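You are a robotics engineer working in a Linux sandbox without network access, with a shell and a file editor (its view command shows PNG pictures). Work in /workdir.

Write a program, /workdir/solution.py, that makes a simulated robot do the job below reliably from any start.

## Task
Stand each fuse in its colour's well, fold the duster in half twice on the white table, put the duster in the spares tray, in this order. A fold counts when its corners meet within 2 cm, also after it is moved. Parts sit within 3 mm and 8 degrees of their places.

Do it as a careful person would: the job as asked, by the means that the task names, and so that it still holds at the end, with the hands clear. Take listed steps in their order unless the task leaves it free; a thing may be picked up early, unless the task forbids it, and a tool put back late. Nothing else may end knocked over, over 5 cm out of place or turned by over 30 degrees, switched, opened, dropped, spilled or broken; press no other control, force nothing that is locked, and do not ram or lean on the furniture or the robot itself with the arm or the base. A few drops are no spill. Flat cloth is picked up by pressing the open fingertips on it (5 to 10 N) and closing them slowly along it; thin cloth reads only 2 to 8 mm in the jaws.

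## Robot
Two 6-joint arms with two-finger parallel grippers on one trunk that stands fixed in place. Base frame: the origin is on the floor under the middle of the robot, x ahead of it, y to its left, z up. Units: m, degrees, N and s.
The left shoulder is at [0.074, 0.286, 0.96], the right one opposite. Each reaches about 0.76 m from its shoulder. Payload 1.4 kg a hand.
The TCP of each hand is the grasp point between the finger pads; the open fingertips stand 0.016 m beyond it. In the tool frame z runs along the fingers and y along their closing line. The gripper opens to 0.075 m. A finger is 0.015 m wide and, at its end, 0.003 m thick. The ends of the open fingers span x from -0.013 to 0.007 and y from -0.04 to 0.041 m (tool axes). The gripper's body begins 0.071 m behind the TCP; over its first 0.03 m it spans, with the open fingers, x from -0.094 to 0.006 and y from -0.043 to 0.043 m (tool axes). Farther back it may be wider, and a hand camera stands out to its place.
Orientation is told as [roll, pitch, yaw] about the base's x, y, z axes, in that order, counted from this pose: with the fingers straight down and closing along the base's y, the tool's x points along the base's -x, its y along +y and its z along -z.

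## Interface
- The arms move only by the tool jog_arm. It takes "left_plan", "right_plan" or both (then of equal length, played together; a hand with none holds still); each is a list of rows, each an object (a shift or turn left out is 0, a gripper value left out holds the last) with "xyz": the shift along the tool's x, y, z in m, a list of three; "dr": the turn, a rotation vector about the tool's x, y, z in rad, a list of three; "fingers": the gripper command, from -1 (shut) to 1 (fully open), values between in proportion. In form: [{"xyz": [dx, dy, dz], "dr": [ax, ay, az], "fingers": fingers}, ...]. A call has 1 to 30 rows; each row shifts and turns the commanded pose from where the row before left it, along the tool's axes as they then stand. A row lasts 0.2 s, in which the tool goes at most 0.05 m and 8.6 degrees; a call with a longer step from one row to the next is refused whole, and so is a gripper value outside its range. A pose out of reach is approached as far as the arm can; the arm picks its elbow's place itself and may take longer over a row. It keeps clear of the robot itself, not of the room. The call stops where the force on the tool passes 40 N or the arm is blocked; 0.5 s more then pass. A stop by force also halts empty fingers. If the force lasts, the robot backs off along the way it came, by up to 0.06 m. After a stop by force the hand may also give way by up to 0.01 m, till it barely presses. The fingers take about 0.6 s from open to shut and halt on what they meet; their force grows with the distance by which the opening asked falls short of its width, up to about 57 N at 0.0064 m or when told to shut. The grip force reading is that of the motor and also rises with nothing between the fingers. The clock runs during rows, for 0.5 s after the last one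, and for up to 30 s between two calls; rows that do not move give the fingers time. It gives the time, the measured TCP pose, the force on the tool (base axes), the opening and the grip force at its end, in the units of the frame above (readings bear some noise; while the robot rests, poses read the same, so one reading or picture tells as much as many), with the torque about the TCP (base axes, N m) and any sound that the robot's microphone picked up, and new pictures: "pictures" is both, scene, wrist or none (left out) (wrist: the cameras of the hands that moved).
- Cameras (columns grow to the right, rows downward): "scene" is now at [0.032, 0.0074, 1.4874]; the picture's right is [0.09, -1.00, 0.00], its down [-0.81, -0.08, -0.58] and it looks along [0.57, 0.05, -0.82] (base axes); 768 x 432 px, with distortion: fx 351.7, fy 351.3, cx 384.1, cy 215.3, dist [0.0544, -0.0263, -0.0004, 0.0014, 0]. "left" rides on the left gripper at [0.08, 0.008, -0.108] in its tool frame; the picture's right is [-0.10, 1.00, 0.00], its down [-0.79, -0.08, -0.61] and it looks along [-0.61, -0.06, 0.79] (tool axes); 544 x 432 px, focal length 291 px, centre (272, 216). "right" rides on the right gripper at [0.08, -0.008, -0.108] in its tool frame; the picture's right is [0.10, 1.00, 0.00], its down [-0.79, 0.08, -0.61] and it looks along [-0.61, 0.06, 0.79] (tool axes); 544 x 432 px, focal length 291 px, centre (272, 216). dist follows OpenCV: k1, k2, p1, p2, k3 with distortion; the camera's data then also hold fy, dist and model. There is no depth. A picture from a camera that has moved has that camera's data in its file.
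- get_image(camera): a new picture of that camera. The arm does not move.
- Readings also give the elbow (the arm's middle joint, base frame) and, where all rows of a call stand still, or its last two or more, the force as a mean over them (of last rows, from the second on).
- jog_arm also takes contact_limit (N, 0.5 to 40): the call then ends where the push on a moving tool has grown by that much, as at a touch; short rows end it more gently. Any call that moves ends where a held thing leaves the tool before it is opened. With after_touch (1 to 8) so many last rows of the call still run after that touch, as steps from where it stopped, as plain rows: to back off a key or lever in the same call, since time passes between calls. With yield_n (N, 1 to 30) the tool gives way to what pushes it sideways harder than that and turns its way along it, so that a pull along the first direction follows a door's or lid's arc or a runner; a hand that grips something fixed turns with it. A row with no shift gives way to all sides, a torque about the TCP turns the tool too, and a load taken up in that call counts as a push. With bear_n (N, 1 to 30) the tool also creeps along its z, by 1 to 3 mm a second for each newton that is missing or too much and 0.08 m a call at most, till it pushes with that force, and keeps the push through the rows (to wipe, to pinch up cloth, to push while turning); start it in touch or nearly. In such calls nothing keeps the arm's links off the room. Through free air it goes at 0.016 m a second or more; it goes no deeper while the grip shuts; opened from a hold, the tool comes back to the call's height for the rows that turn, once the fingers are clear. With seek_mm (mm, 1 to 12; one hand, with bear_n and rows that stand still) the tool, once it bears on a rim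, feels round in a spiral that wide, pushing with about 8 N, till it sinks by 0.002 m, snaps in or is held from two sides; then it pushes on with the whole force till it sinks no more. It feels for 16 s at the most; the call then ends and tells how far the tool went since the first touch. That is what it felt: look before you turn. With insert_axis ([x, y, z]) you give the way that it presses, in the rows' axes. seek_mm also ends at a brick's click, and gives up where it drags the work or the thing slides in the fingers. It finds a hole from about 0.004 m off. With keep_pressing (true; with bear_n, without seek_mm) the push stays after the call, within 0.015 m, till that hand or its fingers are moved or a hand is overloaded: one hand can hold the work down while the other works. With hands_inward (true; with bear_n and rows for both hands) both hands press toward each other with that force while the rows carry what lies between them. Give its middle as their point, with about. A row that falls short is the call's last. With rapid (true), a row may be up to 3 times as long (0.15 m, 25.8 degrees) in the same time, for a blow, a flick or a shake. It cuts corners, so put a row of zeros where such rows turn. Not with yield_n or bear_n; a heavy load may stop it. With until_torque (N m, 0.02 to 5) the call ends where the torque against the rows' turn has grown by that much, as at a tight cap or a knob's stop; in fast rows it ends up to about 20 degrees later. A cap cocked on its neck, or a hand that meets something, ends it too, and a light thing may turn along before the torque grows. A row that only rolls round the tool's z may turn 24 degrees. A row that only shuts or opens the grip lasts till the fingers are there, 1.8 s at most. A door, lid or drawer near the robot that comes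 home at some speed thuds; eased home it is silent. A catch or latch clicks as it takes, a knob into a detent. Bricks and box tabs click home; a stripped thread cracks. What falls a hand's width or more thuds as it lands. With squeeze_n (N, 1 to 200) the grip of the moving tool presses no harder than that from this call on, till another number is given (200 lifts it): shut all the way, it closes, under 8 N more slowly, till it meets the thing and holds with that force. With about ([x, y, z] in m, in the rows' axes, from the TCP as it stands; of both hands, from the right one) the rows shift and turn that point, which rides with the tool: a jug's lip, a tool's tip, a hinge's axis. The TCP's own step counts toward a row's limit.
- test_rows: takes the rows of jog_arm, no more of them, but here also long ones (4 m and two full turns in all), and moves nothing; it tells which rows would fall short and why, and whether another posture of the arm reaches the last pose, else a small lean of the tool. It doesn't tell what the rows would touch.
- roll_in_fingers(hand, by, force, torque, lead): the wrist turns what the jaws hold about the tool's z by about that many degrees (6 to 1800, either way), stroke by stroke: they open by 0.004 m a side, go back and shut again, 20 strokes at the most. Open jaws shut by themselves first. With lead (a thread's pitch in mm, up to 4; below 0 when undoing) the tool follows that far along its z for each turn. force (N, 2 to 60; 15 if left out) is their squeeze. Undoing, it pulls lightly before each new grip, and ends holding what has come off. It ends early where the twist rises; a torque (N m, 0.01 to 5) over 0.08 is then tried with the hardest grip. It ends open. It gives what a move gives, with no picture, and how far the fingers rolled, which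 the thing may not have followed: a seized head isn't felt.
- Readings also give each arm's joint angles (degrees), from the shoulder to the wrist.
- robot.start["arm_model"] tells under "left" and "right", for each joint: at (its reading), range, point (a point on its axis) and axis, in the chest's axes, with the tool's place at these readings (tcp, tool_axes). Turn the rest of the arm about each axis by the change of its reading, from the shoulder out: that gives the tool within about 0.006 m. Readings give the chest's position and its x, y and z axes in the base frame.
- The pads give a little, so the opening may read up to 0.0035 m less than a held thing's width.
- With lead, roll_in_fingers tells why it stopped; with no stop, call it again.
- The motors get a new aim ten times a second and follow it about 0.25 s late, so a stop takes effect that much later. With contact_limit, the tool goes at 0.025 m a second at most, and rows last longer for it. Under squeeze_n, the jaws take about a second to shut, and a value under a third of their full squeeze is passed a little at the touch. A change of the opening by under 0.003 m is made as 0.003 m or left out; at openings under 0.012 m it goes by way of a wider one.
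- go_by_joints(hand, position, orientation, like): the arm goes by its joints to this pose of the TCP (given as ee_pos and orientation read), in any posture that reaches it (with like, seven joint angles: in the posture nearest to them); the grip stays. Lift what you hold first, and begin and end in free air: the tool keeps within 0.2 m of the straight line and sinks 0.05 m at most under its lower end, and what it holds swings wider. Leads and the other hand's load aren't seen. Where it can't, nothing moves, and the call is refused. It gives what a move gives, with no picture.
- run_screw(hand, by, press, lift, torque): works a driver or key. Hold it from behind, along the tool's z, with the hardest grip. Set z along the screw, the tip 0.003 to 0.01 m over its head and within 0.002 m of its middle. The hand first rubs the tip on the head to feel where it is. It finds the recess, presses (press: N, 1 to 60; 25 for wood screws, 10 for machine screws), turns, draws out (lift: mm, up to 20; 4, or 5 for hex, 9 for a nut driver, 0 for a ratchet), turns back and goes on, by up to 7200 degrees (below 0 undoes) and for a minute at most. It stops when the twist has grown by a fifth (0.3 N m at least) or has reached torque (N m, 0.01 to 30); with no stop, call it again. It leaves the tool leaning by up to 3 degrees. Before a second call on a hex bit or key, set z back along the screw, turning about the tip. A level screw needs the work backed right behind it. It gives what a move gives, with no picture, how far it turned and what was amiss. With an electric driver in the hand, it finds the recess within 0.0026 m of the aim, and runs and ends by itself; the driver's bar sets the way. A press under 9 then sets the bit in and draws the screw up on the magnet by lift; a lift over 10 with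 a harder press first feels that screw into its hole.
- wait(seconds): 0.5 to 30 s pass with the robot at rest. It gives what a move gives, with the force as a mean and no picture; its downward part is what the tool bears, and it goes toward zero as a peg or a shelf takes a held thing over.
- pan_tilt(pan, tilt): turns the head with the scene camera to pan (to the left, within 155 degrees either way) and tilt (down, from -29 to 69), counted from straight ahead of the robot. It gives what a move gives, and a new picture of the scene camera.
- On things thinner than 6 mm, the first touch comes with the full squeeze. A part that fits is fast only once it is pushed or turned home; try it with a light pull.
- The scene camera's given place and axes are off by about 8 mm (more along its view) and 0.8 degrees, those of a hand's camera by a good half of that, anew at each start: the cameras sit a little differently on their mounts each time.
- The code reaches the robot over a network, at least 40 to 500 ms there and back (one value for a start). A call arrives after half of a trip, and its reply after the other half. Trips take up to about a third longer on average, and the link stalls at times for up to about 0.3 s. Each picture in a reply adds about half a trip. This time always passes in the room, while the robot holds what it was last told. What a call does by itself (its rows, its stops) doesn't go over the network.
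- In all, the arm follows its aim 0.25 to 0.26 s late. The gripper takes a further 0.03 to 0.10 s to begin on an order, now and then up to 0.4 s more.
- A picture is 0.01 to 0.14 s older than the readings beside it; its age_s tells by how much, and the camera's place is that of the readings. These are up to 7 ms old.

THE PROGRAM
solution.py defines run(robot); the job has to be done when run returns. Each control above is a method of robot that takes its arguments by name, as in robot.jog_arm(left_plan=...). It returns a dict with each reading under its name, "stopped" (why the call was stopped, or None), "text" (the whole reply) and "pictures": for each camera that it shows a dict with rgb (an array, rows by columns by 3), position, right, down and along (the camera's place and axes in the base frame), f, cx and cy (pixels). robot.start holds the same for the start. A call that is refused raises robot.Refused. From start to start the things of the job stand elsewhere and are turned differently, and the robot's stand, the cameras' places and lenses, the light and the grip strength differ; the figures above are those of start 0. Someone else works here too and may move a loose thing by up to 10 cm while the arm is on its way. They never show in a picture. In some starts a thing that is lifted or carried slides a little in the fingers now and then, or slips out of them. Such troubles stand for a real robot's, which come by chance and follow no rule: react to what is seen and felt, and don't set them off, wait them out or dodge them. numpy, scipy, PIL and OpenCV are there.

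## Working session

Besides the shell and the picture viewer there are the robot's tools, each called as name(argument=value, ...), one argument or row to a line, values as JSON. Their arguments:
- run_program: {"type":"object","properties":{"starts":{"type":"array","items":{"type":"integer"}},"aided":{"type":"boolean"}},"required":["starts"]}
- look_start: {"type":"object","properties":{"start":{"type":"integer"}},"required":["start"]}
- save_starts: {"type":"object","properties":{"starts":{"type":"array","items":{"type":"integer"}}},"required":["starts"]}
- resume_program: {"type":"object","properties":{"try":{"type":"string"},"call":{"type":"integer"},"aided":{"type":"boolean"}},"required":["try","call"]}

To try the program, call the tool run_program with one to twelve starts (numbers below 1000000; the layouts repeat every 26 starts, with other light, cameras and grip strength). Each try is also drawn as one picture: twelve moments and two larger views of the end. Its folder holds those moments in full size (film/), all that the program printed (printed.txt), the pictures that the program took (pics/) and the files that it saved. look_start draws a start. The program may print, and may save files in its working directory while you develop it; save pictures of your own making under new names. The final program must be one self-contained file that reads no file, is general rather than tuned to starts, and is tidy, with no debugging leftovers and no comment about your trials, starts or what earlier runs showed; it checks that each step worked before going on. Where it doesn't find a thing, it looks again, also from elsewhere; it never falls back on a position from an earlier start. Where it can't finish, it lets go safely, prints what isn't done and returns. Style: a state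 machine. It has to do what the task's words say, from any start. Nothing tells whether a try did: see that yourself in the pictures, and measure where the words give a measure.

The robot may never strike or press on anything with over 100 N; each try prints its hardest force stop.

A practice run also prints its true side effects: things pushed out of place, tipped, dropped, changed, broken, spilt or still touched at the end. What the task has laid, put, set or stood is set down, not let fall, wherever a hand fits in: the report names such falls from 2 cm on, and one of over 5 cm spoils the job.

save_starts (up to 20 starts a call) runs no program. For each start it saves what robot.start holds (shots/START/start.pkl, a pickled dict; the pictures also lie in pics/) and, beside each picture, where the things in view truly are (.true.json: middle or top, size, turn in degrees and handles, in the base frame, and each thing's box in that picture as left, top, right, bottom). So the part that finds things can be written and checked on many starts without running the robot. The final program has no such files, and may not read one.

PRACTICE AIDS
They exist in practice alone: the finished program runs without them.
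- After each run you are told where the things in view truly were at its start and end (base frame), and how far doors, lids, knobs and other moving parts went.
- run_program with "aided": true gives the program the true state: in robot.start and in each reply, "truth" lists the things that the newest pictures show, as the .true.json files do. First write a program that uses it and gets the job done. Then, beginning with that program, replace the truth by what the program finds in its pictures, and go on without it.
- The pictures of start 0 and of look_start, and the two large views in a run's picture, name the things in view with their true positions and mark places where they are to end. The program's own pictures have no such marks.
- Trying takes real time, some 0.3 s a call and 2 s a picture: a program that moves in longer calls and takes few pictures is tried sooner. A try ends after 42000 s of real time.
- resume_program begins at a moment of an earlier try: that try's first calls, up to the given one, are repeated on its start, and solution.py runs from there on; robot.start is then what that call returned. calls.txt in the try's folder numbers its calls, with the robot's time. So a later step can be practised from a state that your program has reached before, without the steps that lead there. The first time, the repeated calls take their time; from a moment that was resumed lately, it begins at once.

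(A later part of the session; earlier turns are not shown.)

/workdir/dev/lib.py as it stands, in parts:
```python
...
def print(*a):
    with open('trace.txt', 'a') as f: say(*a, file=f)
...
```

run_program(
  starts=[53,55,56,57,58,61,63,64,66,70,71,75],
  aided=true,
)

```text
start 53: the program ran to its end; ended at 309 s after 139 calls; force stops 0; side effects: none; picture: runs/037_start53/film.png
truly, at the start (base frame, m): green spare fuse middle [0.306, -0.33, 0.769], turned -76.0 degrees; red spare fuse middle [0.301, -0.127, 0.769], turned -52.0 degrees; blue spare fuse middle [0.342, -0.467, 0.769], turned -68.0 degrees; yellow spare fuse middle [0.304, -0.233, 0.769], turned -93.0 degrees; white spare fuse middle [0.323, -0.42, 0.769], turned -92.0 degrees; duster middle [0.469, 0.184, 0.762], its own corners [[0.407, 0.269, 0.741], [0.392, 0.139, 0.768], [0.453, 0.082, 0.741], [0.573, 0.306, 0.741]], 29% lying open; white table top [0.533, -0.021, 0.74], turned -81.0 degrees; spares tray top [0.574, -0.318, 0.744], turned -81.0 degrees; spares tray middle [0.544, -0.323, 0.755], turned -81.0 degrees
truly, at the end (base frame, m): green spare fuse middle [0.306, -0.33, 0.769], turned -76.0 degrees; red spare fuse middle [0.301, -0.127, 0.769], turned -52.0 degrees; blue spare fuse middle [0.342, -0.467, 0.769], turned -68.0 degrees; yellow spare fuse middle [0.304, -0.233, 0.769], turned -93.0 degrees; white spare fuse middle [0.323, -0.42, 0.769], turned -92.0 degrees; duster middle [0.376, 0.189, 0.746], its own corners [[0.287, 0.263, 0.747], [0.319, 0.24, 0.777], [0.315, 0.209, 0.794], [0.256, 0.243, 0.748]], 27% lying open; white table top [0.533, -0.021, 0.74], turned -81.0 degrees; spares tray top [0.574, -0.318, 0.744], turned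 -81.0 degrees; spares tray middle [0.544, -0.323, 0.755], turned -81.0 degrees
Not done: stand the fuses in their wells; fold the duster twice; put the duster in the tray

start 55: the program ran to its end; ended at 304 s after 147 calls; force stops 0; side effects: none; picture: runs/037_start55/film.png
truly, at the start (base frame, m): green spare fuse middle [0.298, -0.284, 0.769], turned -94.0 degrees; red spare fuse middle [0.269, -0.168, 0.769], turned -86.0 degrees; blue spare fuse middle [0.311, -0.423, 0.769], turned -100.0 degrees; yellow spare fuse middle [0.285, -0.218, 0.769], turned -92.0 degrees; white spare fuse middle [0.3, -0.333, 0.769], turned -75.0 degrees; duster middle [0.479, 0.199, 0.762], its own corners [[0.423, 0.288, 0.741], [0.398, 0.16, 0.768], [0.455, 0.098, 0.741], [0.591, 0.313, 0.741]], 29% lying open; white table top [0.527, -0.01, 0.74], turned -86.0 degrees; spares tray top [0.545, -0.309, 0.744], turned -86.0 degrees; spares tray middle [0.515, -0.312, 0.755], turned -86.0 degrees
truly, at the end (base frame, m): green spare fuse middle [0.298, -0.284, 0.769], turned -94.0 degrees; red spare fuse middle [0.269, -0.168, 0.769], turned -86.0 degrees; blue spare fuse middle [0.311, -0.423, 0.769], turned -100.0 degrees; yellow spare fuse middle [0.285, -0.218, 0.769], turned -92.0 degrees; white spare fuse middle [0.3, -0.333, 0.769], turned -75.0 degrees; duster middle [0.558, -0.305, 0.75], its own corners [[0.464, -0.219, 0.752], [0.484, -0.207, 0.747], [0.489, -0.23, 0.752], [0.463, -0.226, 0.745]], 25% lying open; white table top [0.527, -0.01, 0.74], turned -86.0 degrees; spares tray top [0.545, -0.309, 0.744], turned -86.0 degrees; spares tray middle [0.515, -0.312, 0.755], turned -86.0 degrees
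The job is done.

start 56: the program ran to its end; ended at 238 s after 124 calls; force stops 0; side effects: none; picture: runs/037_start56/film.png
truly, at the start (base frame, m): green spare fuse middle [0.323, -0.283, 0.769], turned -110.0 degrees; red spare fuse middle [0.284, -0.19, 0.769], turned -66.0 degrees; blue spare fuse middle [0.373, -0.461, 0.769], turned -56.0 degrees; yellow spare fuse middle [0.292, -0.111, 0.769], turned -104.0 degrees; white spare fuse middle [0.33, -0.337, 0.769], turned -80.0 degrees; duster middle [0.428, 0.215, 0.762], its own corners [[0.36, 0.296, 0.741], [0.353, 0.166, 0.768], [0.418, 0.112, 0.741], [0.524, 0.343, 0.741]], 29% lying open; white table top [0.504, 0.014, 0.74], turned -78.0 degrees; spares tray top [0.563, -0.28, 0.744], turned -78.0 degrees; spares tray middle [0.532, -0.286, 0.755], turned -78.0 degrees
truly, at the end (base frame, m): green spare fuse middle [0.323, -0.283, 0.769], turned -110.0 degrees; red spare fuse middle [0.284, -0.19, 0.769], turned -66.0 degrees; blue spare fuse middle [0.373, -0.461, 0.769], turned -56.0 degrees; yellow spare fuse middle [0.292, -0.111, 0.769], turned -104.0 degrees; white spare fuse middle [0.33, -0.337, 0.769], turned -80.0 degrees; duster middle [0.404, 0.211, 0.745], its own corners [[0.295, 0.266, 0.752], [0.308, 0.28, 0.742], [0.307, 0.278, 0.75], [0.292, 0.261, 0.741]], 27% lying open; white table top [0.504, 0.014, 0.74], turned -78.0 degrees; spares tray top [0.563, -0.28, 0.744], turned -78.0 degrees; spares tray middle [0.532, -0.286, 0.755], turned -78.0 degrees
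Not done: stand the fuses in their wells; fold the duster twice; put the duster in the tray

start 57: the program ran to its end; ended at 239 s after 128 calls; force stops 0; side effects: none; picture: runs/037_start57/film.png
truly, at the start (base frame, m): green spare fuse middle [0.278, -0.343, 0.769], turned -86.0 degrees; red spare fuse middle [0.401, -0.155, 0.769], turned -119.0 degrees; blue spare fuse middle [0.302, -0.462, 0.769], turned -82.0 degrees; yellow spare fuse middle [0.286, -0.249, 0.769], turned -69.0 degrees; white spare fuse middle [0.277, -0.414, 0.769], turned -82.0 degrees; duster middle [0.454, 0.16, 0.762], its own corners [[0.396, 0.248, 0.741], [0.374, 0.119, 0.768], [0.433, 0.059, 0.741], [0.563, 0.277, 0.741]], 29% lying open; white table top [0.508, -0.048, 0.74], turned -84.0 degrees; spares tray top [0.534, -0.346, 0.744], turned -84.0 degrees; spares tray middle [0.503, -0.35, 0.755], turned -84.0 degrees
truly, at the end (base frame, m): green spare fuse middle [0.278, -0.343, 0.769], turned -86.0 degrees; red spare fuse middle [0.401, -0.155, 0.769], turned -119.0 degrees; blue spare fuse middle [0.302, -0.462, 0.769], turned -82.0 degrees; yellow spare fuse middle [0.286, -0.249, 0.769], turned -69.0 degrees; white spare fuse middle [0.277, -0.414, 0.769], turned -82.0 degrees; duster middle [0.433, 0.223, 0.747], its own corners [[0.335, 0.29, 0.745], [0.334, 0.285, 0.746], [0.35, 0.282, 0.748], [0.312, 0.266, 0.741]], 27% lying open; white table top [0.508, -0.048, 0.74], turned -84.0 degrees; spares tray top [0.534, -0.346, 0.744], turned -84.0 degrees; spares tray middle [0.503, -0.35, 0.755], turned -84.0 degrees
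Not done: stand the fuses in their wells; fold the duster twice; put the duster in the tray

start 58: the program ran to its end; ended at 267 s after 148 calls; force stops 0; side effects: none; picture: runs/037_start58/film.png
truly, at the start (base frame, m): green spare fuse middle [0.244, -0.33, 0.769], turned -75.0 degrees; red spare fuse middle [0.279, -0.18, 0.769], turned -113.0 degrees; blue spare fuse middle [0.249, -0.452, 0.769], turned -67.0 degrees; yellow spare fuse middle [0.251, -0.22, 0.769], turned -80.0 degrees; white spare fuse middle [0.25, -0.405, 0.769], turned -85.0 degrees; duster middle [0.451, 0.155, 0.762], its own corners [[0.396, 0.244, 0.741], [0.37, 0.117, 0.768], [0.426, 0.054, 0.741], [0.565, 0.267, 0.741]], 29% lying open; white table top [0.497, -0.055, 0.74], turned -86.0 degrees; spares tray top [0.511, -0.355, 0.744], turned -86.0 degrees; spares tray middle [0.48, -0.357, 0.755], turned -86.0 degrees
truly, at the end (base frame, m): green spare fuse middle [0.244, -0.33, 0.769], turned -75.0 degrees; red spare fuse middle [0.279, -0.18, 0.769], turned -113.0 degrees; blue spare fuse middle [0.249, -0.452, 0.769], turned -67.0 degrees; yellow spare fuse middle [0.251, -0.22, 0.769], turned -80.0 degrees; white spare fuse middle [0.25, -0.405, 0.769], turned -85.0 degrees; duster middle [0.506, -0.357, 0.752], its own corners [[0.4, -0.292, 0.758], [0.416, -0.276, 0.751], [0.411, -0.303, 0.753], [0.403, -0.292, 0.755]], 25% lying open; white table top [0.497, -0.055, 0.74], turned -86.0 degrees; spares tray top [0.511, -0.355, 0.744], turned -86.0 degrees; spares tray middle [0.48, -0.357, 0.755], turned -86.0 degrees
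The job is done.

start 61: the program ran to its end; ended at 223 s after 124 calls; force stops 0; side effects: none; picture: runs/037_start61/film.png
truly, at the start (base frame, m): green spare fuse middle [0.271, -0.331, 0.769], turned -81.0 degrees; red spare fuse middle [0.283, -0.128, 0.769], turned -116.0 degrees; blue spare fuse middle [0.303, -0.453, 0.769], turned -103.0 degrees; yellow spare fuse middle [0.261, -0.198, 0.769], turned -113.0 degrees; white spare fuse middle [0.301, -0.408, 0.769], turned -74.0 degrees; duster middle [0.437, 0.182, 0.762], its own corners [[0.375, 0.267, 0.741], [0.359, 0.138, 0.768], [0.42, 0.08, 0.741], [0.541, 0.303, 0.741]], 29% lying open; white table top [0.5, -0.023, 0.74], turned -82.0 degrees; spares tray top [0.538, -0.321, 0.744], turned -82.0 degrees; spares tray middle [0.508, -0.325, 0.755], turned -82.0 degrees
truly, at the end (base frame, m): green spare fuse middle [0.271, -0.331, 0.769], turned -81.0 degrees; red spare fuse middle [0.283, -0.128, 0.769], turned -116.0 degrees; blue spare fuse middle [0.303, -0.453, 0.769], turned -103.0 degrees; yellow spare fuse middle [0.261, -0.198, 0.769], turned -113.0 degrees; white spare fuse middle [0.301, -0.408, 0.769], turned -74.0 degrees; duster middle [0.398, 0.207, 0.747], its own corners [[0.308, 0.277, 0.742], [0.34, 0.252, 0.743], [0.286, 0.271, 0.756], [0.272, 0.258, 0.741]], 28% lying open; white table top [0.5, -0.023, 0.74], turned -82.0 degrees; spares tray top [0.538, -0.321, 0.744], turned -82.0 degrees; spares tray middle [0.508, -0.325, 0.755], turned -82.0 degrees
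Not done: stand the fuses in their wells; fold the duster twice; put the duster in the tray

start 63: the program ran to its end; ended at 360 s after 206 calls; force stops 0; side effects: none; picture: runs/037_start63/film.png
truly, at the start (base frame, m): green spare fuse middle [0.34, -0.308, 0.769], turned -90.0 degrees; red spare fuse middle [0.375, -0.114, 0.769], turned -90.0 degrees; blue spare fuse middle [0.396, -0.472, 0.769], turned -76.0 degrees; yellow spare fuse middle [0.33, -0.229, 0.769], turned -88.0 degrees; white spare fuse middle [0.348, -0.383, 0.769], turned -77.0 degrees; duster middle [0.446, 0.207, 0.762], its own corners [[0.376, 0.285, 0.741], [0.373, 0.155, 0.768], [0.44, 0.104, 0.741], [0.538, 0.338, 0.741]], 29% lying open; white table top [0.529, 0.009, 0.74], turned -76.0 degrees; spares tray top [0.597, -0.283, 0.744], turned -76.0 degrees; spares tray middle [0.567, -0.291, 0.755], turned -76.0 degrees
truly, at the end (base frame, m): green spare fuse middle [0.34, -0.308, 0.769], turned -90.0 degrees; red spare fuse middle [0.375, -0.114, 0.769], turned -90.0 degrees; blue spare fuse middle [0.396, -0.472, 0.769], turned -76.0 degrees; yellow spare fuse middle [0.33, -0.229, 0.769], turned -88.0 degrees; white spare fuse middle [0.348, -0.383, 0.769], turned -77.0 degrees; duster middle [0.607, -0.282, 0.749], its own corners [[0.513, -0.201, 0.745], [0.512, -0.198, 0.746], [0.494, -0.245, 0.752], [0.499, -0.221, 0.745]], 27% lying open; white table top [0.529, 0.009, 0.74], turned -76.0 degrees; spares tray top [0.597, -0.283, 0.744], turned -76.0 degrees; spares tray middle [0.567, -0.291, 0.755], turned -76.0 degrees
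The job is done.

start 64: the program ran to its end; ended at 274 s after 154 calls; force stops 0; side effects: none; picture: runs/037_start64/film.png
truly, at the start (base frame, m): green spare fuse middle [0.278, -0.248, 0.769], turned -93.0 degrees; red spare fuse middle [0.289, -0.133, 0.769], turned -97.0 degrees; blue spare fuse middle [0.327, -0.425, 0.769], turned -71.0 degrees; yellow spare fuse middle [0.294, -0.201, 0.769], turned -89.0 degrees; white spare fuse middle [0.289, -0.311, 0.769], turned -88.0 degrees; duster middle [0.431, 0.251, 0.762], its own corners [[0.367, 0.334, 0.741], [0.355, 0.205, 0.768], [0.417, 0.148, 0.741], [0.533, 0.374, 0.741]], 29% lying open; white table top [0.499, 0.047, 0.74], turned -80.0 degrees; spares tray top [0.545, -0.249, 0.744], turned -80.0 degrees; spares tray middle [0.514, -0.254, 0.755], turned -80.0 degrees
truly, at the end (base frame, m): green spare fuse middle [0.278, -0.248, 0.769], turned -93.0 degrees; red spare fuse middle [0.289, -0.133, 0.769], turned -97.0 degrees; blue spare fuse middle [0.327, -0.425, 0.769], turned -71.0 degrees; yellow spare fuse middle [0.294, -0.201, 0.769], turned -89.0 degrees; white spare fuse middle [0.289, -0.311, 0.769], turned -88.0 degrees; duster middle [0.554, -0.255, 0.748], its own corners [[0.454, -0.166, 0.749], [0.478, -0.171, 0.749], [0.469, -0.202, 0.751], [0.452, -0.165, 0.745]], 28% lying open; white table top [0.499, 0.047, 0.74], turned -80.0 degrees; spares tray top [0.545, -0.249, 0.744], turned -80.0 degrees; spares tray middle [0.514, -0.254, 0.755], turned -80.0 degrees
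Not done: stand the fuses in their wells; fold the duster twice; put the duster in the tray

start 66: the program ran to its end; ended at 300 s after 164 calls; force stops 0; side effects: none; picture: runs/037_start66/film.png
truly, at the start (base frame, m): green spare fuse middle [0.334, -0.312, 0.769], turned -83.0 degrees; red spare fuse middle [0.346, -0.11, 0.769], turned -68.0 degrees; blue spare fuse middle [0.347, -0.473, 0.769], turned -62.0 degrees; yellow spare fuse middle [0.302, -0.183, 0.769], turned -58.0 degrees; white spare fuse middle [0.328, -0.248, 0.769], turned -64.0 degrees; duster middle [0.449, 0.201, 0.762], its own corners [[0.383, 0.283, 0.741], [0.373, 0.154, 0.768], [0.437, 0.098, 0.741], [0.548, 0.327, 0.741]], 29% lying open; white table top [0.521, -0.001, 0.74], turned -79.0 degrees; spares tray top [0.574, -0.296, 0.744], turned -79.0 degrees; spares tray middle [0.543, -0.302, 0.755], turned -79.0 degrees
truly, at the end (base frame, m): green spare fuse middle [0.334, -0.312, 0.769], turned -83.0 degrees; red spare fuse middle [0.346, -0.11, 0.769], turned -68.0 degrees; blue spare fuse middle [0.347, -0.473, 0.769], turned -62.0 degrees; yellow spare fuse middle [0.302, -0.183, 0.769], turned -58.0 degrees; white spare fuse middle [0.328, -0.248, 0.769], turned -64.0 degrees; duster middle [0.581, -0.287, 0.75], its own corners [[0.485, -0.208, 0.751], [0.488, -0.203, 0.749], [0.488, -0.232, 0.756], [0.479, -0.217, 0.751]], 26% lying open; white table top [0.521, -0.001, 0.74], turned -79.0 degrees; spares tray top [0.574, -0.296, 0.744], turned -79.0 degrees; spares tray middle [0.543, -0.302, 0.755], turned -79.0 degrees
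The job is done.

start 70: the program ran to its end; ended at 540 s after 254 calls; force stops 0; side effects: none; picture: runs/037_start70/film.png
truly, at the start (base frame, m): green spare fuse middle [0.299, -0.283, 0.769], turned -80.0 degrees; red spare fuse middle [0.252, -0.119, 0.769], turned -88.0 degrees; blue spare fuse middle [0.326, -0.393, 0.769], turned -78.0 degrees; yellow spare fuse middle [0.278, -0.201, 0.769], turned -99.0 degrees; white spare fuse middle [0.311, -0.342, 0.769], turned -83.0 degrees; duster middle [0.422, 0.238, 0.762], its own corners [[0.356, 0.319, 0.741], [0.347, 0.189, 0.768], [0.411, 0.135, 0.741], [0.52, 0.364, 0.741]], 29% lying open; white table top [0.496, 0.036, 0.74], turned -79.0 degrees; spares tray top [0.551, -0.259, 0.744], turned -79.0 degrees; spares tray middle [0.521, -0.265, 0.755], turned -79.0 degrees
truly, at the end (base frame, m): green spare fuse middle [0.299, -0.283, 0.769], turned -80.0 degrees; red spare fuse middle [0.252, -0.119, 0.769], turned -88.0 degrees; blue spare fuse middle [0.326, -0.393, 0.769], turned -78.0 degrees; yellow spare fuse middle [0.278, -0.201, 0.769], turned -99.0 degrees; white spare fuse middle [0.311, -0.342, 0.769], turned -83.0 degrees; duster middle [0.378, 0.23, 0.745], its own corners [[0.276, 0.401, 0.742], [0.325, 0.168, 0.778], [0.318, 0.027, 0.743], [0.27, 0.386, 0.741]], 49% lying open; white table top [0.496, 0.036, 0.74], turned -79.0 degrees; spares tray top [0.551, -0.259, 0.744], turned -79.0 degrees; spares tray middle [0.521, -0.265, 0.755], turned -79.0 degrees
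Stopped: could not make the second fold
Not done: stand the fuses in their wells; fold the duster twice; put the duster in the tray

start 71: the program ran to its end; ended at 364 s after 181 calls; force stops 0; side effects: none; picture: runs/037_start71/film.png
truly, at the start (base frame, m): green spare fuse middle [0.291, -0.306, 0.769], turned -87.0 degrees; red spare fuse middle [0.353, -0.138, 0.769], turned -96.0 degrees; blue spare fuse middle [0.422, -0.507, 0.769], turned -84.0 degrees; yellow spare fuse middle [0.283, -0.181, 0.769], turned -100.0 degrees; white spare fuse middle [0.318, -0.396, 0.769], turned -75.0 degrees; duster middle [0.466, 0.178, 0.762], its own corners [[0.407, 0.265, 0.741], [0.388, 0.136, 0.768], [0.448, 0.077, 0.741], [0.573, 0.297, 0.741]], 29% lying open; white table top [0.525, -0.028, 0.74], turned -83.0 degrees; spares tray top [0.558, -0.326, 0.744], turned -83.0 degrees; spares tray middle [0.527, -0.33, 0.755], turned -83.0 degrees
truly, at the end (base frame, m): green spare fuse middle [0.291, -0.306, 0.769], turned -87.0 degrees; red spare fuse middle [0.353, -0.138, 0.769], turned -96.0 degrees; blue spare fuse middle [0.422, -0.507, 0.769], turned -84.0 degrees; yellow spare fuse middle [0.283, -0.181, 0.769], turned -100.0 degrees; white spare fuse middle [0.318, -0.396, 0.769], turned -75.0 degrees; duster middle [0.558, -0.302, 0.749], its own corners [[0.45, -0.233, 0.747], [0.456, -0.228, 0.747], [0.441, -0.294, 0.745], [0.451, -0.237, 0.745]], 28% lying open; white table top [0.525, -0.028, 0.74], turned -83.0 degrees; spares tray top [0.558, -0.326, 0.744], turned -83.0 degrees; spares tray middle [0.527, -0.33, 0.755], turned -83.0 degrees
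The job is done.

start 75: the program ran to its end; ended at 270 s after 127 calls; force stops 0; side effects: none; picture: runs/037_start75/film.png
truly, at the start (base frame, m): green spare fuse middle [0.413, -0.256, 0.769], turned -87.0 degrees; red spare fuse middle [0.463, -0.034, 0.769], turned -60.0 degrees; blue spare fuse middle [0.441, -0.379, 0.769], turned -74.0 degrees; yellow spare fuse middle [0.423, -0.125, 0.769], turned -63.0 degrees; white spare fuse middle [0.44, -0.297, 0.769], turned -100.0 degrees; duster middle [0.571, 0.246, 0.762], its own corners [[0.508, 0.33, 0.741], [0.493, 0.201, 0.768], [0.555, 0.144, 0.741], [0.674, 0.368, 0.741]], 29% lying open; white table top [0.636, 0.041, 0.74], turned -81.0 degrees; spares tray top [0.677, -0.256, 0.744], turned -81.0 degrees
truly, at the end (base frame, m): green spare fuse middle [0.413, -0.256, 0.769], turned -87.0 degrees; red spare fuse middle [0.463, -0.034, 0.769], turned -60.0 degrees; blue spare fuse middle [0.441, -0.379, 0.769], turned -74.0 degrees; yellow spare fuse middle [0.423, -0.125, 0.769], turned -63.0 degrees; white spare fuse middle [0.44, -0.297, 0.769], turned -100.0 degrees; duster middle [0.456, 0.247, 0.74], its own corners [[0.255, 0.371, 0.694], [0.339, 0.019, 0.749], [0.691, 0.122, 0.741], [0.58, 0.464, 0.741]], 95% lying open; white table top [0.636, 0.041, 0.74], turned -81.0 degrees; spares tray top [0.677, -0.256, 0.744], turned -81.0 degrees; spares tray middle [0.647, -0.26, 0.755], turned -81.0 degrees
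Stopped: could not make the first fold
Not done: stand the fuses in their wells; fold the duster twice; put the duster in the tray
```

```bash
cd /workdir && cat > dev/sum.py <<'EOF'
"""sum.py RUN [starts]: one line per state/peek with the truth that follows"""
import sys, glob, re
run = sys.argv[1]; only = sys.argv[2:]
for d in sorted(glob.glob(f'/workdir/runs/{int(run):03d}_start*')):
    s = d.split('start')[-1]
    if only and s not in only: continue
    print('==', s)
    last = None; shown = None
    for l in open(d + '/trace.txt'):
        l = l.rstrip()
        if l.startswith('TRUTH'): last = l.split(' top ')[1]
        elif l.startswith('variant'): print(l)
        elif re.match(r'survey \[', l):
            m = re.search(r'size (\S+) (\S+) (\S+)', l)
            if float(m[1]) < .28: print(f'  survey {float(m[1]):.3f} {float(m[2]):.3f} {float(m[3]):.2f}', last)
        elif re.match(r'\s+(aimed|released|placed|rim|stack|crease)', l): print('   ', l.split()[0], last)
        elif ' ! ' in l: print('   ', l[:130])
EOF
python dev/sum.py 37 53 55 56 57 58 61 | cut -c1-150
```

```text
== 53
variant {STACK_PINCH: 0.04, STOW_Z: 0.1}
  survey 0.204 0.180 1.08 78 | 0-3 [-167 -31 0] 1-2 [-59 59 27] 2-3 [-128 -220 0] spread 254
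    aimed 48 | 0-3 [67 -9 46] 1-2 [56 24 40] 2-3 [-10 -364 -1] spread 366
    released 12 | 0-3 [32 11 3] 1-2 [34 12 11] 2-3 [-10 -364 -6] spread 377
  survey 0.207 0.384 1.00 12 | 0-3 [34 6 3] 1-2 [36 7 11] 2-3 [-60 -359 -6] spread 377
    placed 11 | 0-3 [33 13 3] 1-2 [34 12 10] 2-3 [-3 -365 -4] spread 379
    stack 16 | 0-3 [34 14 3] 1-2 [18 -2 14] 2-3 [28 -325 -3] spread 342
    crease 20 | 0-3 [35 13 3] 1-2 [11 -34 10] 2-3 [33 -312 2] spread 359
    aimed 52 | 0-3 [34 14 1] 1-2 [27 4 21] 2-3 [33 -37 25] spread 83
    released 54 | 0-3 [34 14 -1] 1-2 [9 30 -17] 2-3 [52 -44 46] spread 82
  survey 0.217 0.179 1.00 54 | 0-3 [34 14 -1] 1-2 [9 30 -17] 2-3 [52 -44 46] spread 82
== 55
variant {CREASE_YAW: 15, STOW_Z: 0.06}
  survey 0.205 0.181 1.07 78 | 0-3 [-169 -19 0] 1-2 [-55 64 27] 2-3 [-143 -210 0] spread 254
      #38 ! stopped in row 4 (right hand): the held thing left the tool; the commanded pose is now the measured one
    aimed 44 | 0-3 [41 -3 41] 1-2 [31 28 34] 2-3 [-5 -365 -2] spread 367
    released 13 | 0-3 [0 1 11] 1-2 [6 13 9] 2-3 [-3 -368 0] spread 369
  survey 0.191 0.383 1.01 13 | 0-3 [0 1 11] 1-2 [8 12 9] 2-3 [-54 -364 0] spread 369
    placed 13 | 0-3 [0 3 8] 1-2 [7 12 9] 2-3 [-5 -368 0] spread 371
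    stack 20 | 0-3 [0 2 9] 1-2 [-12 4 18] 2-3 [27 -337 1] spread 340
    crease 24 | 0-3 [0 2 9] 1-2 [-20 -3 12] 2-3 [24 -324 3] spread 329
    aimed 60 | 0-3 [-2 5 7] 1-2 [-17 -8 15] 2-3 [36 -37 32] spread 68
    released 25 | 0-3 [-2 6 7] 1-2 [-9 16 -7] 2-3 [28 13 10] spread 35
  survey 0.196 0.193 1.01 25 | 0-3 [-2 6 7] 1-2 [-9 16 -7] 2-3 [28 13 10] spread 35
    rim 71 | 0-3 [0 7 7] 1-2 [-9 20 -5] 2-3 [31 2 7] spread 32
    aimed 49 | 0-3 [2 7 7] 1-2 [-1 23 -5] 2-3 [25 -7 7] spread 28
    released 41 | 0-3 [2 7 7] 1-2 [-1 24 -5] 2-3 [25 -8 7] spread 28
  survey 0.201 0.198 0.98 41 | 0-3 [2 7 7] 1-2 [-1 24 -5] 2-3 [25 -8 7] spread 28
== 56
variant {STACK_PINCH: 0.04, STOW_Z: 0.1}
  survey 0.201 0.177 1.09 78 | 0-3 [-166 -41 0] 1-2 [-63 56 27] 2-3 [-114 -227 0] spread 254
      #36 ! stopped in row 7 (right hand): the held thing left the tool; the commanded pose is now the measured one
    aimed 43 | 0-3 [35 -1 41] 1-2 [30 28 34] 2-3 [-9 -364 -1] spread 368
    released 23 | 0-3 [0 5 22] 1-2 [12 14 8] 2-3 [-8 -365 0] spread 371
  survey 0.193 0.379 1.00 23 | 0-3 [1 5 22] 1-2 [14 12 8] 2-3 [-58 -360 0] spread 371
    placed 18 | 0-3 [-1 3 9] 1-2 [12 13 8] 2-3 [-4 -371 0] spread 374
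    stack 21 | 0-3 [1 5 8] 1-2 [-7 3 16] 2-3 [25 -333 0] spread 339
    crease 34 | 0-3 [2 3 8] 1-2 [-13 -5 12] 2-3 [25 -323 1] spread 331
    aimed 57 | 0-3 [2 3 14] 1-2 [-12 -5 13] 2-3 [36 -40 32] spread 68
    released 24 | 0-3 [4 4 11] 1-2 [1 2 -8] 2-3 [18 14 9] spread 25
  survey 0.210 0.188 0.99 24 | 0-3 [4 4 11] 1-2 [1 2 -8] 2-3 [18 14 9] spread 25
== 57
variant {}
  survey 0.204 0.181 1.07 78 | 0-3 [-168 -23 0] 1-2 [-57 62 27] 2-3 [-138 -213 0] spread 254
    aimed 39 | 0-3 [38 -21 38] 1-2 [28 18 32] 2-3 [-43 -367 0] spread 369
    released 29 | 0-3 [35 -6 22] 1-2 [15 15 8] 2-3 [-43 -366 -6] spread 369
  survey 0.198 0.390 1.00 29 | 0-3 [34 -11 22] 1-2 [16 12 8] 2-3 [-93 -356 -6] spread 369
    placed 20 | 0-3 [33 5 14] 1-2 [13 16 8] 2-3 [-23 -371 -5] spread 381
    stack 21 | 0-3 [33 4 14] 1-2 [-2 -1 6] 2-3 [10 -335 -1] spread 341
    crease 34 | 0-3 [33 6 14] 1-2 [-5 -3 5] 2-3 [5 -328 3] spread 339
    aimed 46 | 0-3 [25 17 9] 1-2 [-4 -2 4] 2-3 [34 -38 37] spread 66
    released 37 | 0-3 [27 20 4] 1-2 [-15 6 -2] 2-3 [40 9 7] spread 42
  survey 0.211 0.192 1.00 37 | 0-3 [27 20 4] 1-2 [-15 6 -2] 2-3 [40 9 7] spread 42
== 58
variant {CREASE_YAW: 15, STOW_Z: 0.06}
  survey 0.199 0.177 1.08 78 | 0-3 [-170 -17 0] 1-2 [-54 65 27] 2-3 [-146 -208 0] spread 254
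    aimed 44 | 0-3 [31 -7 35] 1-2 [27 23 35] 2-3 [-30 -362 -8] spread 363
    released 27 | 0-3 [-3 -1 19] 1-2 [10 10 8] 2-3 [-28 -363 -7] spread 364
  survey 0.189 0.378 1.00 27 | 0-3 [-3 0 19] 1-2 [12 8 8] 2-3 [-78 -356 -7] spread 364
    placed 15 | 0-3 [-5 -3 0] 1-2 [10 10 8] 2-3 [-14 -369 -8] spread 369
    stack 21 | 0-3 [-4 -2 0] 1-2 [-8 2 15] 2-3 [15 -339 -3] spread 339
    crease 20 | 0-3 [-4 -2 0] 1-2 [-13 -5 10] 2-3 [6 -332 1] spread 337
    aimed 54 | 0-3 [-5 -3 0] 1-2 [-12 -7 11] 2-3 [26 -43 32] spread 67
    released 23 | 0-3 [-2 -3 1] 1-2 [2 14 -10] 2-3 [15 8 2] spread 32
  survey 0.203 0.188 1.00 23 | 0-3 [-2 -3 1] 1-2 [2 14 -10] 2-3 [15 8 2] spread 32
    rim 78 | 0-3 [-2 -3 1] 1-2 [7 23 -9] 2-3 [10 -8 2] spread 28
    aimed 55 | 0-3 [-3 1 3] 1-2 [10 26 -2] 2-3 [6 -12 -2] spread 28
    released 52 | 0-3 [-3 1 3] 1-2 [10 26 -2] 2-3 [6 -12 -2] spread 28
  survey 0.198 0.205 0.96 52 | 0-3 [-3 1 3] 1-2 [10 26 -2] 2-3 [6 -12 -2] spread 28
== 61
variant {CREASE_YAW: 15, STOW_Z: 0.06}
  survey 0.206 0.180 1.08 78 | 0-3 [-167 -30 0] 1-2 [-59 60 27] 2-3 [-129 -219 0] spread 254
    aimed 43 | 0-3 [74 0 42] 1-2 [60 24 42] 2-3 [14 -362 0] spread 369
    released 11 | 0-3 [36 13 6] 1-2 [32 10 10] 2-3 [15 -362 0] spread 375
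  survey 0.207 0.386 1.00 11 | 0-3 [38 8 6] 1-2 [33 5 10] 2-3 [-35 -360 0] spread 375
    placed 10 | 0-3 [37 11 9] 1-2 [32 9 8] 2-3 [9 -366 0] spread 378
    stack 17 | 0-3 [38 12 8] 1-2 [16 -1 16] 2-3 [40 -325 0] spread 338
    crease 25 | 0-3 [38 12 7] 1-2 [17 -32 22] 2-3 [38 -318 2] spread 363
    aimed 49 | 0-3 [37 13 7] 1-2 [31 15 -27] 2-3 [34 -30 28] spread 67
    released 28 | 0-3 [39 12 1] 1-2 [50 -28 -13] 2-3 [16 10 15] spread 68
  survey 0.216 0.187 1.02 28 | 0-3 [39 12 1] 1-2 [50 -28 -13] 2-3 [16 10 15] spread 68
```

```bash
cd /workdir && python dev/sum.py 37 63 64 66 70 71 75 | grep -v "spread 25[0-9]" | cut -c1-120 | head -120
```

```text
== 63
variant {}
    aimed 53 | 0-3 [23 -3 52] 1-2 [25 31 37] 2-3 [-36 -361 0] spread 367
    released 24 | 0-3 [-5 19 23] 1-2 [5 18 9] 2-3 [-36 -361 0] spread 382
  survey 0.188 0.383 1.00 24 | 0-3 [-3 20 23] 1-2 [7 17 9] 2-3 [-86 -353 0] spread 382
    placed 22 | 0-3 [-9 21 21] 1-2 [3 19 9] 2-3 [-14 -361 0] spread 382
    stack 28 | 0-3 [-7 22 21] 1-2 [-9 1 27] 2-3 [17 -327 0] spread 350
    crease 21 | 0-3 [21 20 12] 1-2 [-19 -11 18] 2-3 [44 -320 2] spread 350
    aimed 52 | 0-3 [20 20 11] 1-2 [-16 -5 23] 2-3 [56 -25 28] spread 72
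      #178 ! right hand out of reach, approached as far as the arm can: row 8 (row 8: the arm would meet the other arm; 
    released 41 | 0-3 [20 20 0] 1-2 [-18 4 -15] 2-3 [36 21 15] spread 44
  survey 0.209 0.189 1.00 41 | 0-3 [20 20 0] 1-2 [-18 4 -15] 2-3 [36 21 15] spread 44
    rim 96 | 0-3 [15 22 0] 1-2 [13 41 -5] 2-3 [1 -15 6] spread 44
    aimed 56 | 0-3 [17 17 0] 1-2 [26 43 -6] 2-3 [-9 -23 7] spread 51
    released 35 | 0-3 [17 17 0] 1-2 [26 43 -6] 2-3 [-9 -23 7] spread 51
  survey 0.199 0.201 0.99 35 | 0-3 [17 17 0] 1-2 [26 43 -6] 2-3 [-9 -23 7] spread 51
== 64
variant {CREASE_YAW: 15, STOW_Z: 0.06}
    aimed 48 | 0-3 [44 -14 47] 1-2 [34 21 30] 2-3 [-63 -358 0] spread 364
    released 20 | 0-3 [19 11 3] 1-2 [15 10 8] 2-3 [-61 -359 0] spread 379
  survey 0.189 0.381 1.01 20 | 0-3 [21 9 3] 1-2 [17 8 8] 2-3 [-110 -347 0] spread 379
    placed 20 | 0-3 [15 11 7] 1-2 [14 12 9] 2-3 [-26 -368 0] spread 381
    stack 22 | 0-3 [15 12 7] 1-2 [-3 -4 20] 2-3 [8 -333 1] spread 349
    crease 31 | 0-3 [14 12 7] 1-2 [-11 -11 13] 2-3 [12 -324 2] spread 347
    aimed 52 | 0-3 [12 11 3] 1-2 [-10 0 18] 2-3 [36 -37 31] spread 68
    released 21 | 0-3 [10 10 2] 1-2 [3 9 -4] 2-3 [23 1 7] spread 27
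  survey 0.204 0.190 1.01 21 | 0-3 [10 10 2] 1-2 [3 9 -4] 2-3 [23 1 7] spread 27
    rim 79 | 0-3 [9 9 2] 1-2 [10 25 -2] 2-3 [19 -25 6] spread 35
    aimed 63 | 0-3 [3 -2 4] 1-2 [14 29 -2] 2-3 [11 -40 6] spread 42
    released 30 | 0-3 [2 -1 4] 1-2 [14 29 -2] 2-3 [10 -39 6] spread 41
  survey 0.203 0.211 0.99 30 | 0-3 [2 -1 4] 1-2 [14 29 -2] 2-3 [10 -39 6] spread 41
== 66
variant {}
      #38 ! stopped in row 5 (right hand): the held thing left the tool; the commanded pose is now the measured one
    aimed 47 | 0-3 [36 -12 33] 1-2 [34 23 38] 2-3 [-56 -359 -13] spread 364
    released 19 | 0-3 [14 12 -5] 1-2 [5 14 9] 2-3 [-53 -361 -11] spread 379
  survey 0.186 0.385 1.01 19 | 0-3 [16 9 -5] 1-2 [7 13 9] 2-3 [-102 -351 -11] spread 379
    placed 14 | 0-3 [8 12 -2] 1-2 [4 15 9] 2-3 [-24 -367 -11] spread 381
    stack 21 | 0-3 [9 11 -2] 1-2 [-16 9 20] 2-3 [11 -334 -11] spread 345
    crease 20 | 0-3 [8 12 -2] 1-2 [-24 3 13] 2-3 [10 -321 -10] spread 333
    aimed 53 | 0-3 [7 12 -2] 1-2 [-20 -14 11] 2-3 [38 -34 18] spread 68
    released 22 | 0-3 [7 10 -3] 1-2 [-3 14 -5] 2-3 [8 1 3] spread 15
  survey 0.197 0.190 1.01 22 | 0-3 [7 10 -3] 1-2 [-3 14 -5] 2-3 [8 1 3] spread 15
  survey 0.197 0.190 1.01 22 | 0-3 [7 10 -3] 1-2 [-3 14 -5] 2-3 [8 1 3] spread 15
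    rim 91 | 0-3 [7 10 -2] 1-2 [-7 19 -6] 2-3 [14 -6 4] spread 21
    aimed 54 | 0-3 [7 8 0] 1-2 [5 29 -7] 2-3 [6 -16 5] spread 30
    released 44 | 0-3 [7 8 0] 1-2 [5 29 -7] 2-3 [6 -16 5] spread 30
  survey 0.192 0.199 0.99 44 | 0-3 [7 8 0] 1-2 [5 29 -7] 2-3 [6 -16 5] spread 30
== 70
variant {CREASE_YAW: 15, STOW_Z: 0.06}
    aimed 41 | 0-3 [37 -6 40] 1-2 [30 24 33] 2-3 [-20 -366 0] spread 366
    released 23 | 0-3 [5 3 22] 1-2 [10 11 8] 2-3 [-20 -366 0] spread 370
  survey 0.188 0.373 1.01 23 | 0-3 [5 2 22] 1-2 [12 9 8] 2-3 [-70 -359 0] spread 370
    placed 15 | 0-3 [-2 0 2] 1-2 [10 10 8] 2-3 [-19 -372 0] spread 373
    stack 26 | 0-3 [1 4 1] 1-2 [-6 -2 24] 2-3 [14 -321 1] spread 328
    crease 32 | 0-3 [1 4 1] 1-2 [-16 -12 17] 2-3 [19 -319 4] spread 336
  survey 0.187 0.370 0.98 43 | 0-3 [0 4 1] 1-2 [24 152 33] 2-3 [43 -360 0] spread 367
    placed 44 | 0-3 [1 4 1] 1-2 [44 136 36] 2-3 [-7 -359 0] spread 363
    stack 44 | 0-3 [4 9 1] 1-2 [3 104 34] 2-3 [30 -322 2] spread 332
  survey 0.187 0.368 0.98 44 | 0-3 [4 9 1] 1-2 [29 132 32] 2-3 [3 -351 5] spread 359
    placed 43 | 0-3 [5 8 1] 1-2 [46 125 32] 2-3 [-17 -347 5] spread 356
  survey 0.186 0.370 0.98 43 | 0-3 [5 8 1] 1-2 [46 125 32] 2-3 [-17 -347 5] spread 356
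    placed 43 | 0-3 [4 10 1] 1-2 [41 135 36] 2-3 [-14 -357 1] spread 367
    stack 44 | 0-3 [6 10 1] 1-2 [0 110 23] 2-3 [25 -331 14] spread 342
  survey 0.186 0.370 0.98 44 | 0-3 [6 10 1] 1-2 [29 133 35] 2-3 [-5 -356 2] spread 366
    placed 44 | 0-3 [6 11 1] 1-2 [42 132 34] 2-3 [-17 -356 3] spread 368
    stack 45 | 0-3 [6 11 1] 1-2 [-2 110 23] 2-3 [21 -333 14] spread 344
  survey 0.186 0.372 0.99 44 | 0-3 [6 11 1] 1-2 [41 125 31] 2-3 [-23 -350 6] spread 363
    placed 44 | 0-3 [7 13 1] 1-2 [28 134 34] 2-3 [-11 -361 3] spread 374
    stack 45 | 0-3 [9 14 1] 1-2 [-2 105 13] 2-3 [19 -326 24] spread 341
  survey 0.186 0.371 0.98 44 | 0-3 [9 14 1] 1-2 [31 138 35] 2-3 [-15 -362 2] spread 376
== 71
variant {STACK_PINCH: 0.04, STOW_Z: 0.1}
      #38 ! stopped in row 6 (right hand): the held thing left the tool; the commanded pose is now the measured one
    aimed 44 | 0-3 [33 -6 39] 1-2 [30 23 36] 2-3 [-13 -366 -4] spread 366
    released 9 | 0-3 [-1 5 2] 1-2 [-1 13 8] 2-3 [-11 -368 0] spread 373
  survey 0.190 0.386 1.01 9 | 0-3 [0 5 2] 1-2 [1 13 8] 2-3 [-62 -363 0] spread 373
    placed 10 | 0-3 [0 6 2] 1-2 [-1 13 9] 2-3 [-9 -367 0] spread 373
    stack 21 | 0-3 [0 6 2] 1-2 [-10 4 15] 2-3 [17 -342 5] spread 349
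    crease 21 | 0-3 [0 5 2] 1-2 [-16 -2 11] 2-3 [8 -337 5] spread 345
    aimed 50 | 0-3 [0 5 2] 1-2 [-15 -9 11] 2-3 [32 -46 38] spread 78
    released 18 | 0-3 [1 5 1] 1-2 [-6 8 -3] 2-3 [10 -2 6] spread 12
  survey 0.200 0.192 1.00 18 | 0-3 [1 5 1] 1-2 [-6 8 -3] 2-3 [10 -2 6] spread 12
    rim 105 | 0-3 [-2 4 2] 1-2 [-1 57 3] 2-3 [2 -49 0] spread 57
    aimed 31 | 0-3 [0 4 2] 1-2 [27 62 2] 2-3 [-21 -54 0] spread 68
    released 28 | 0-3 [0 4 2] 1-2 [26 62 2] 2-3 [-20 -54 0] spread 68
  survey 0.201 0.206 0.96 28 | 0-3 [0 4 2] 1-2 [26 62 2] 2-3 [-20 -54 0] spread 68
== 75
variant {}
```

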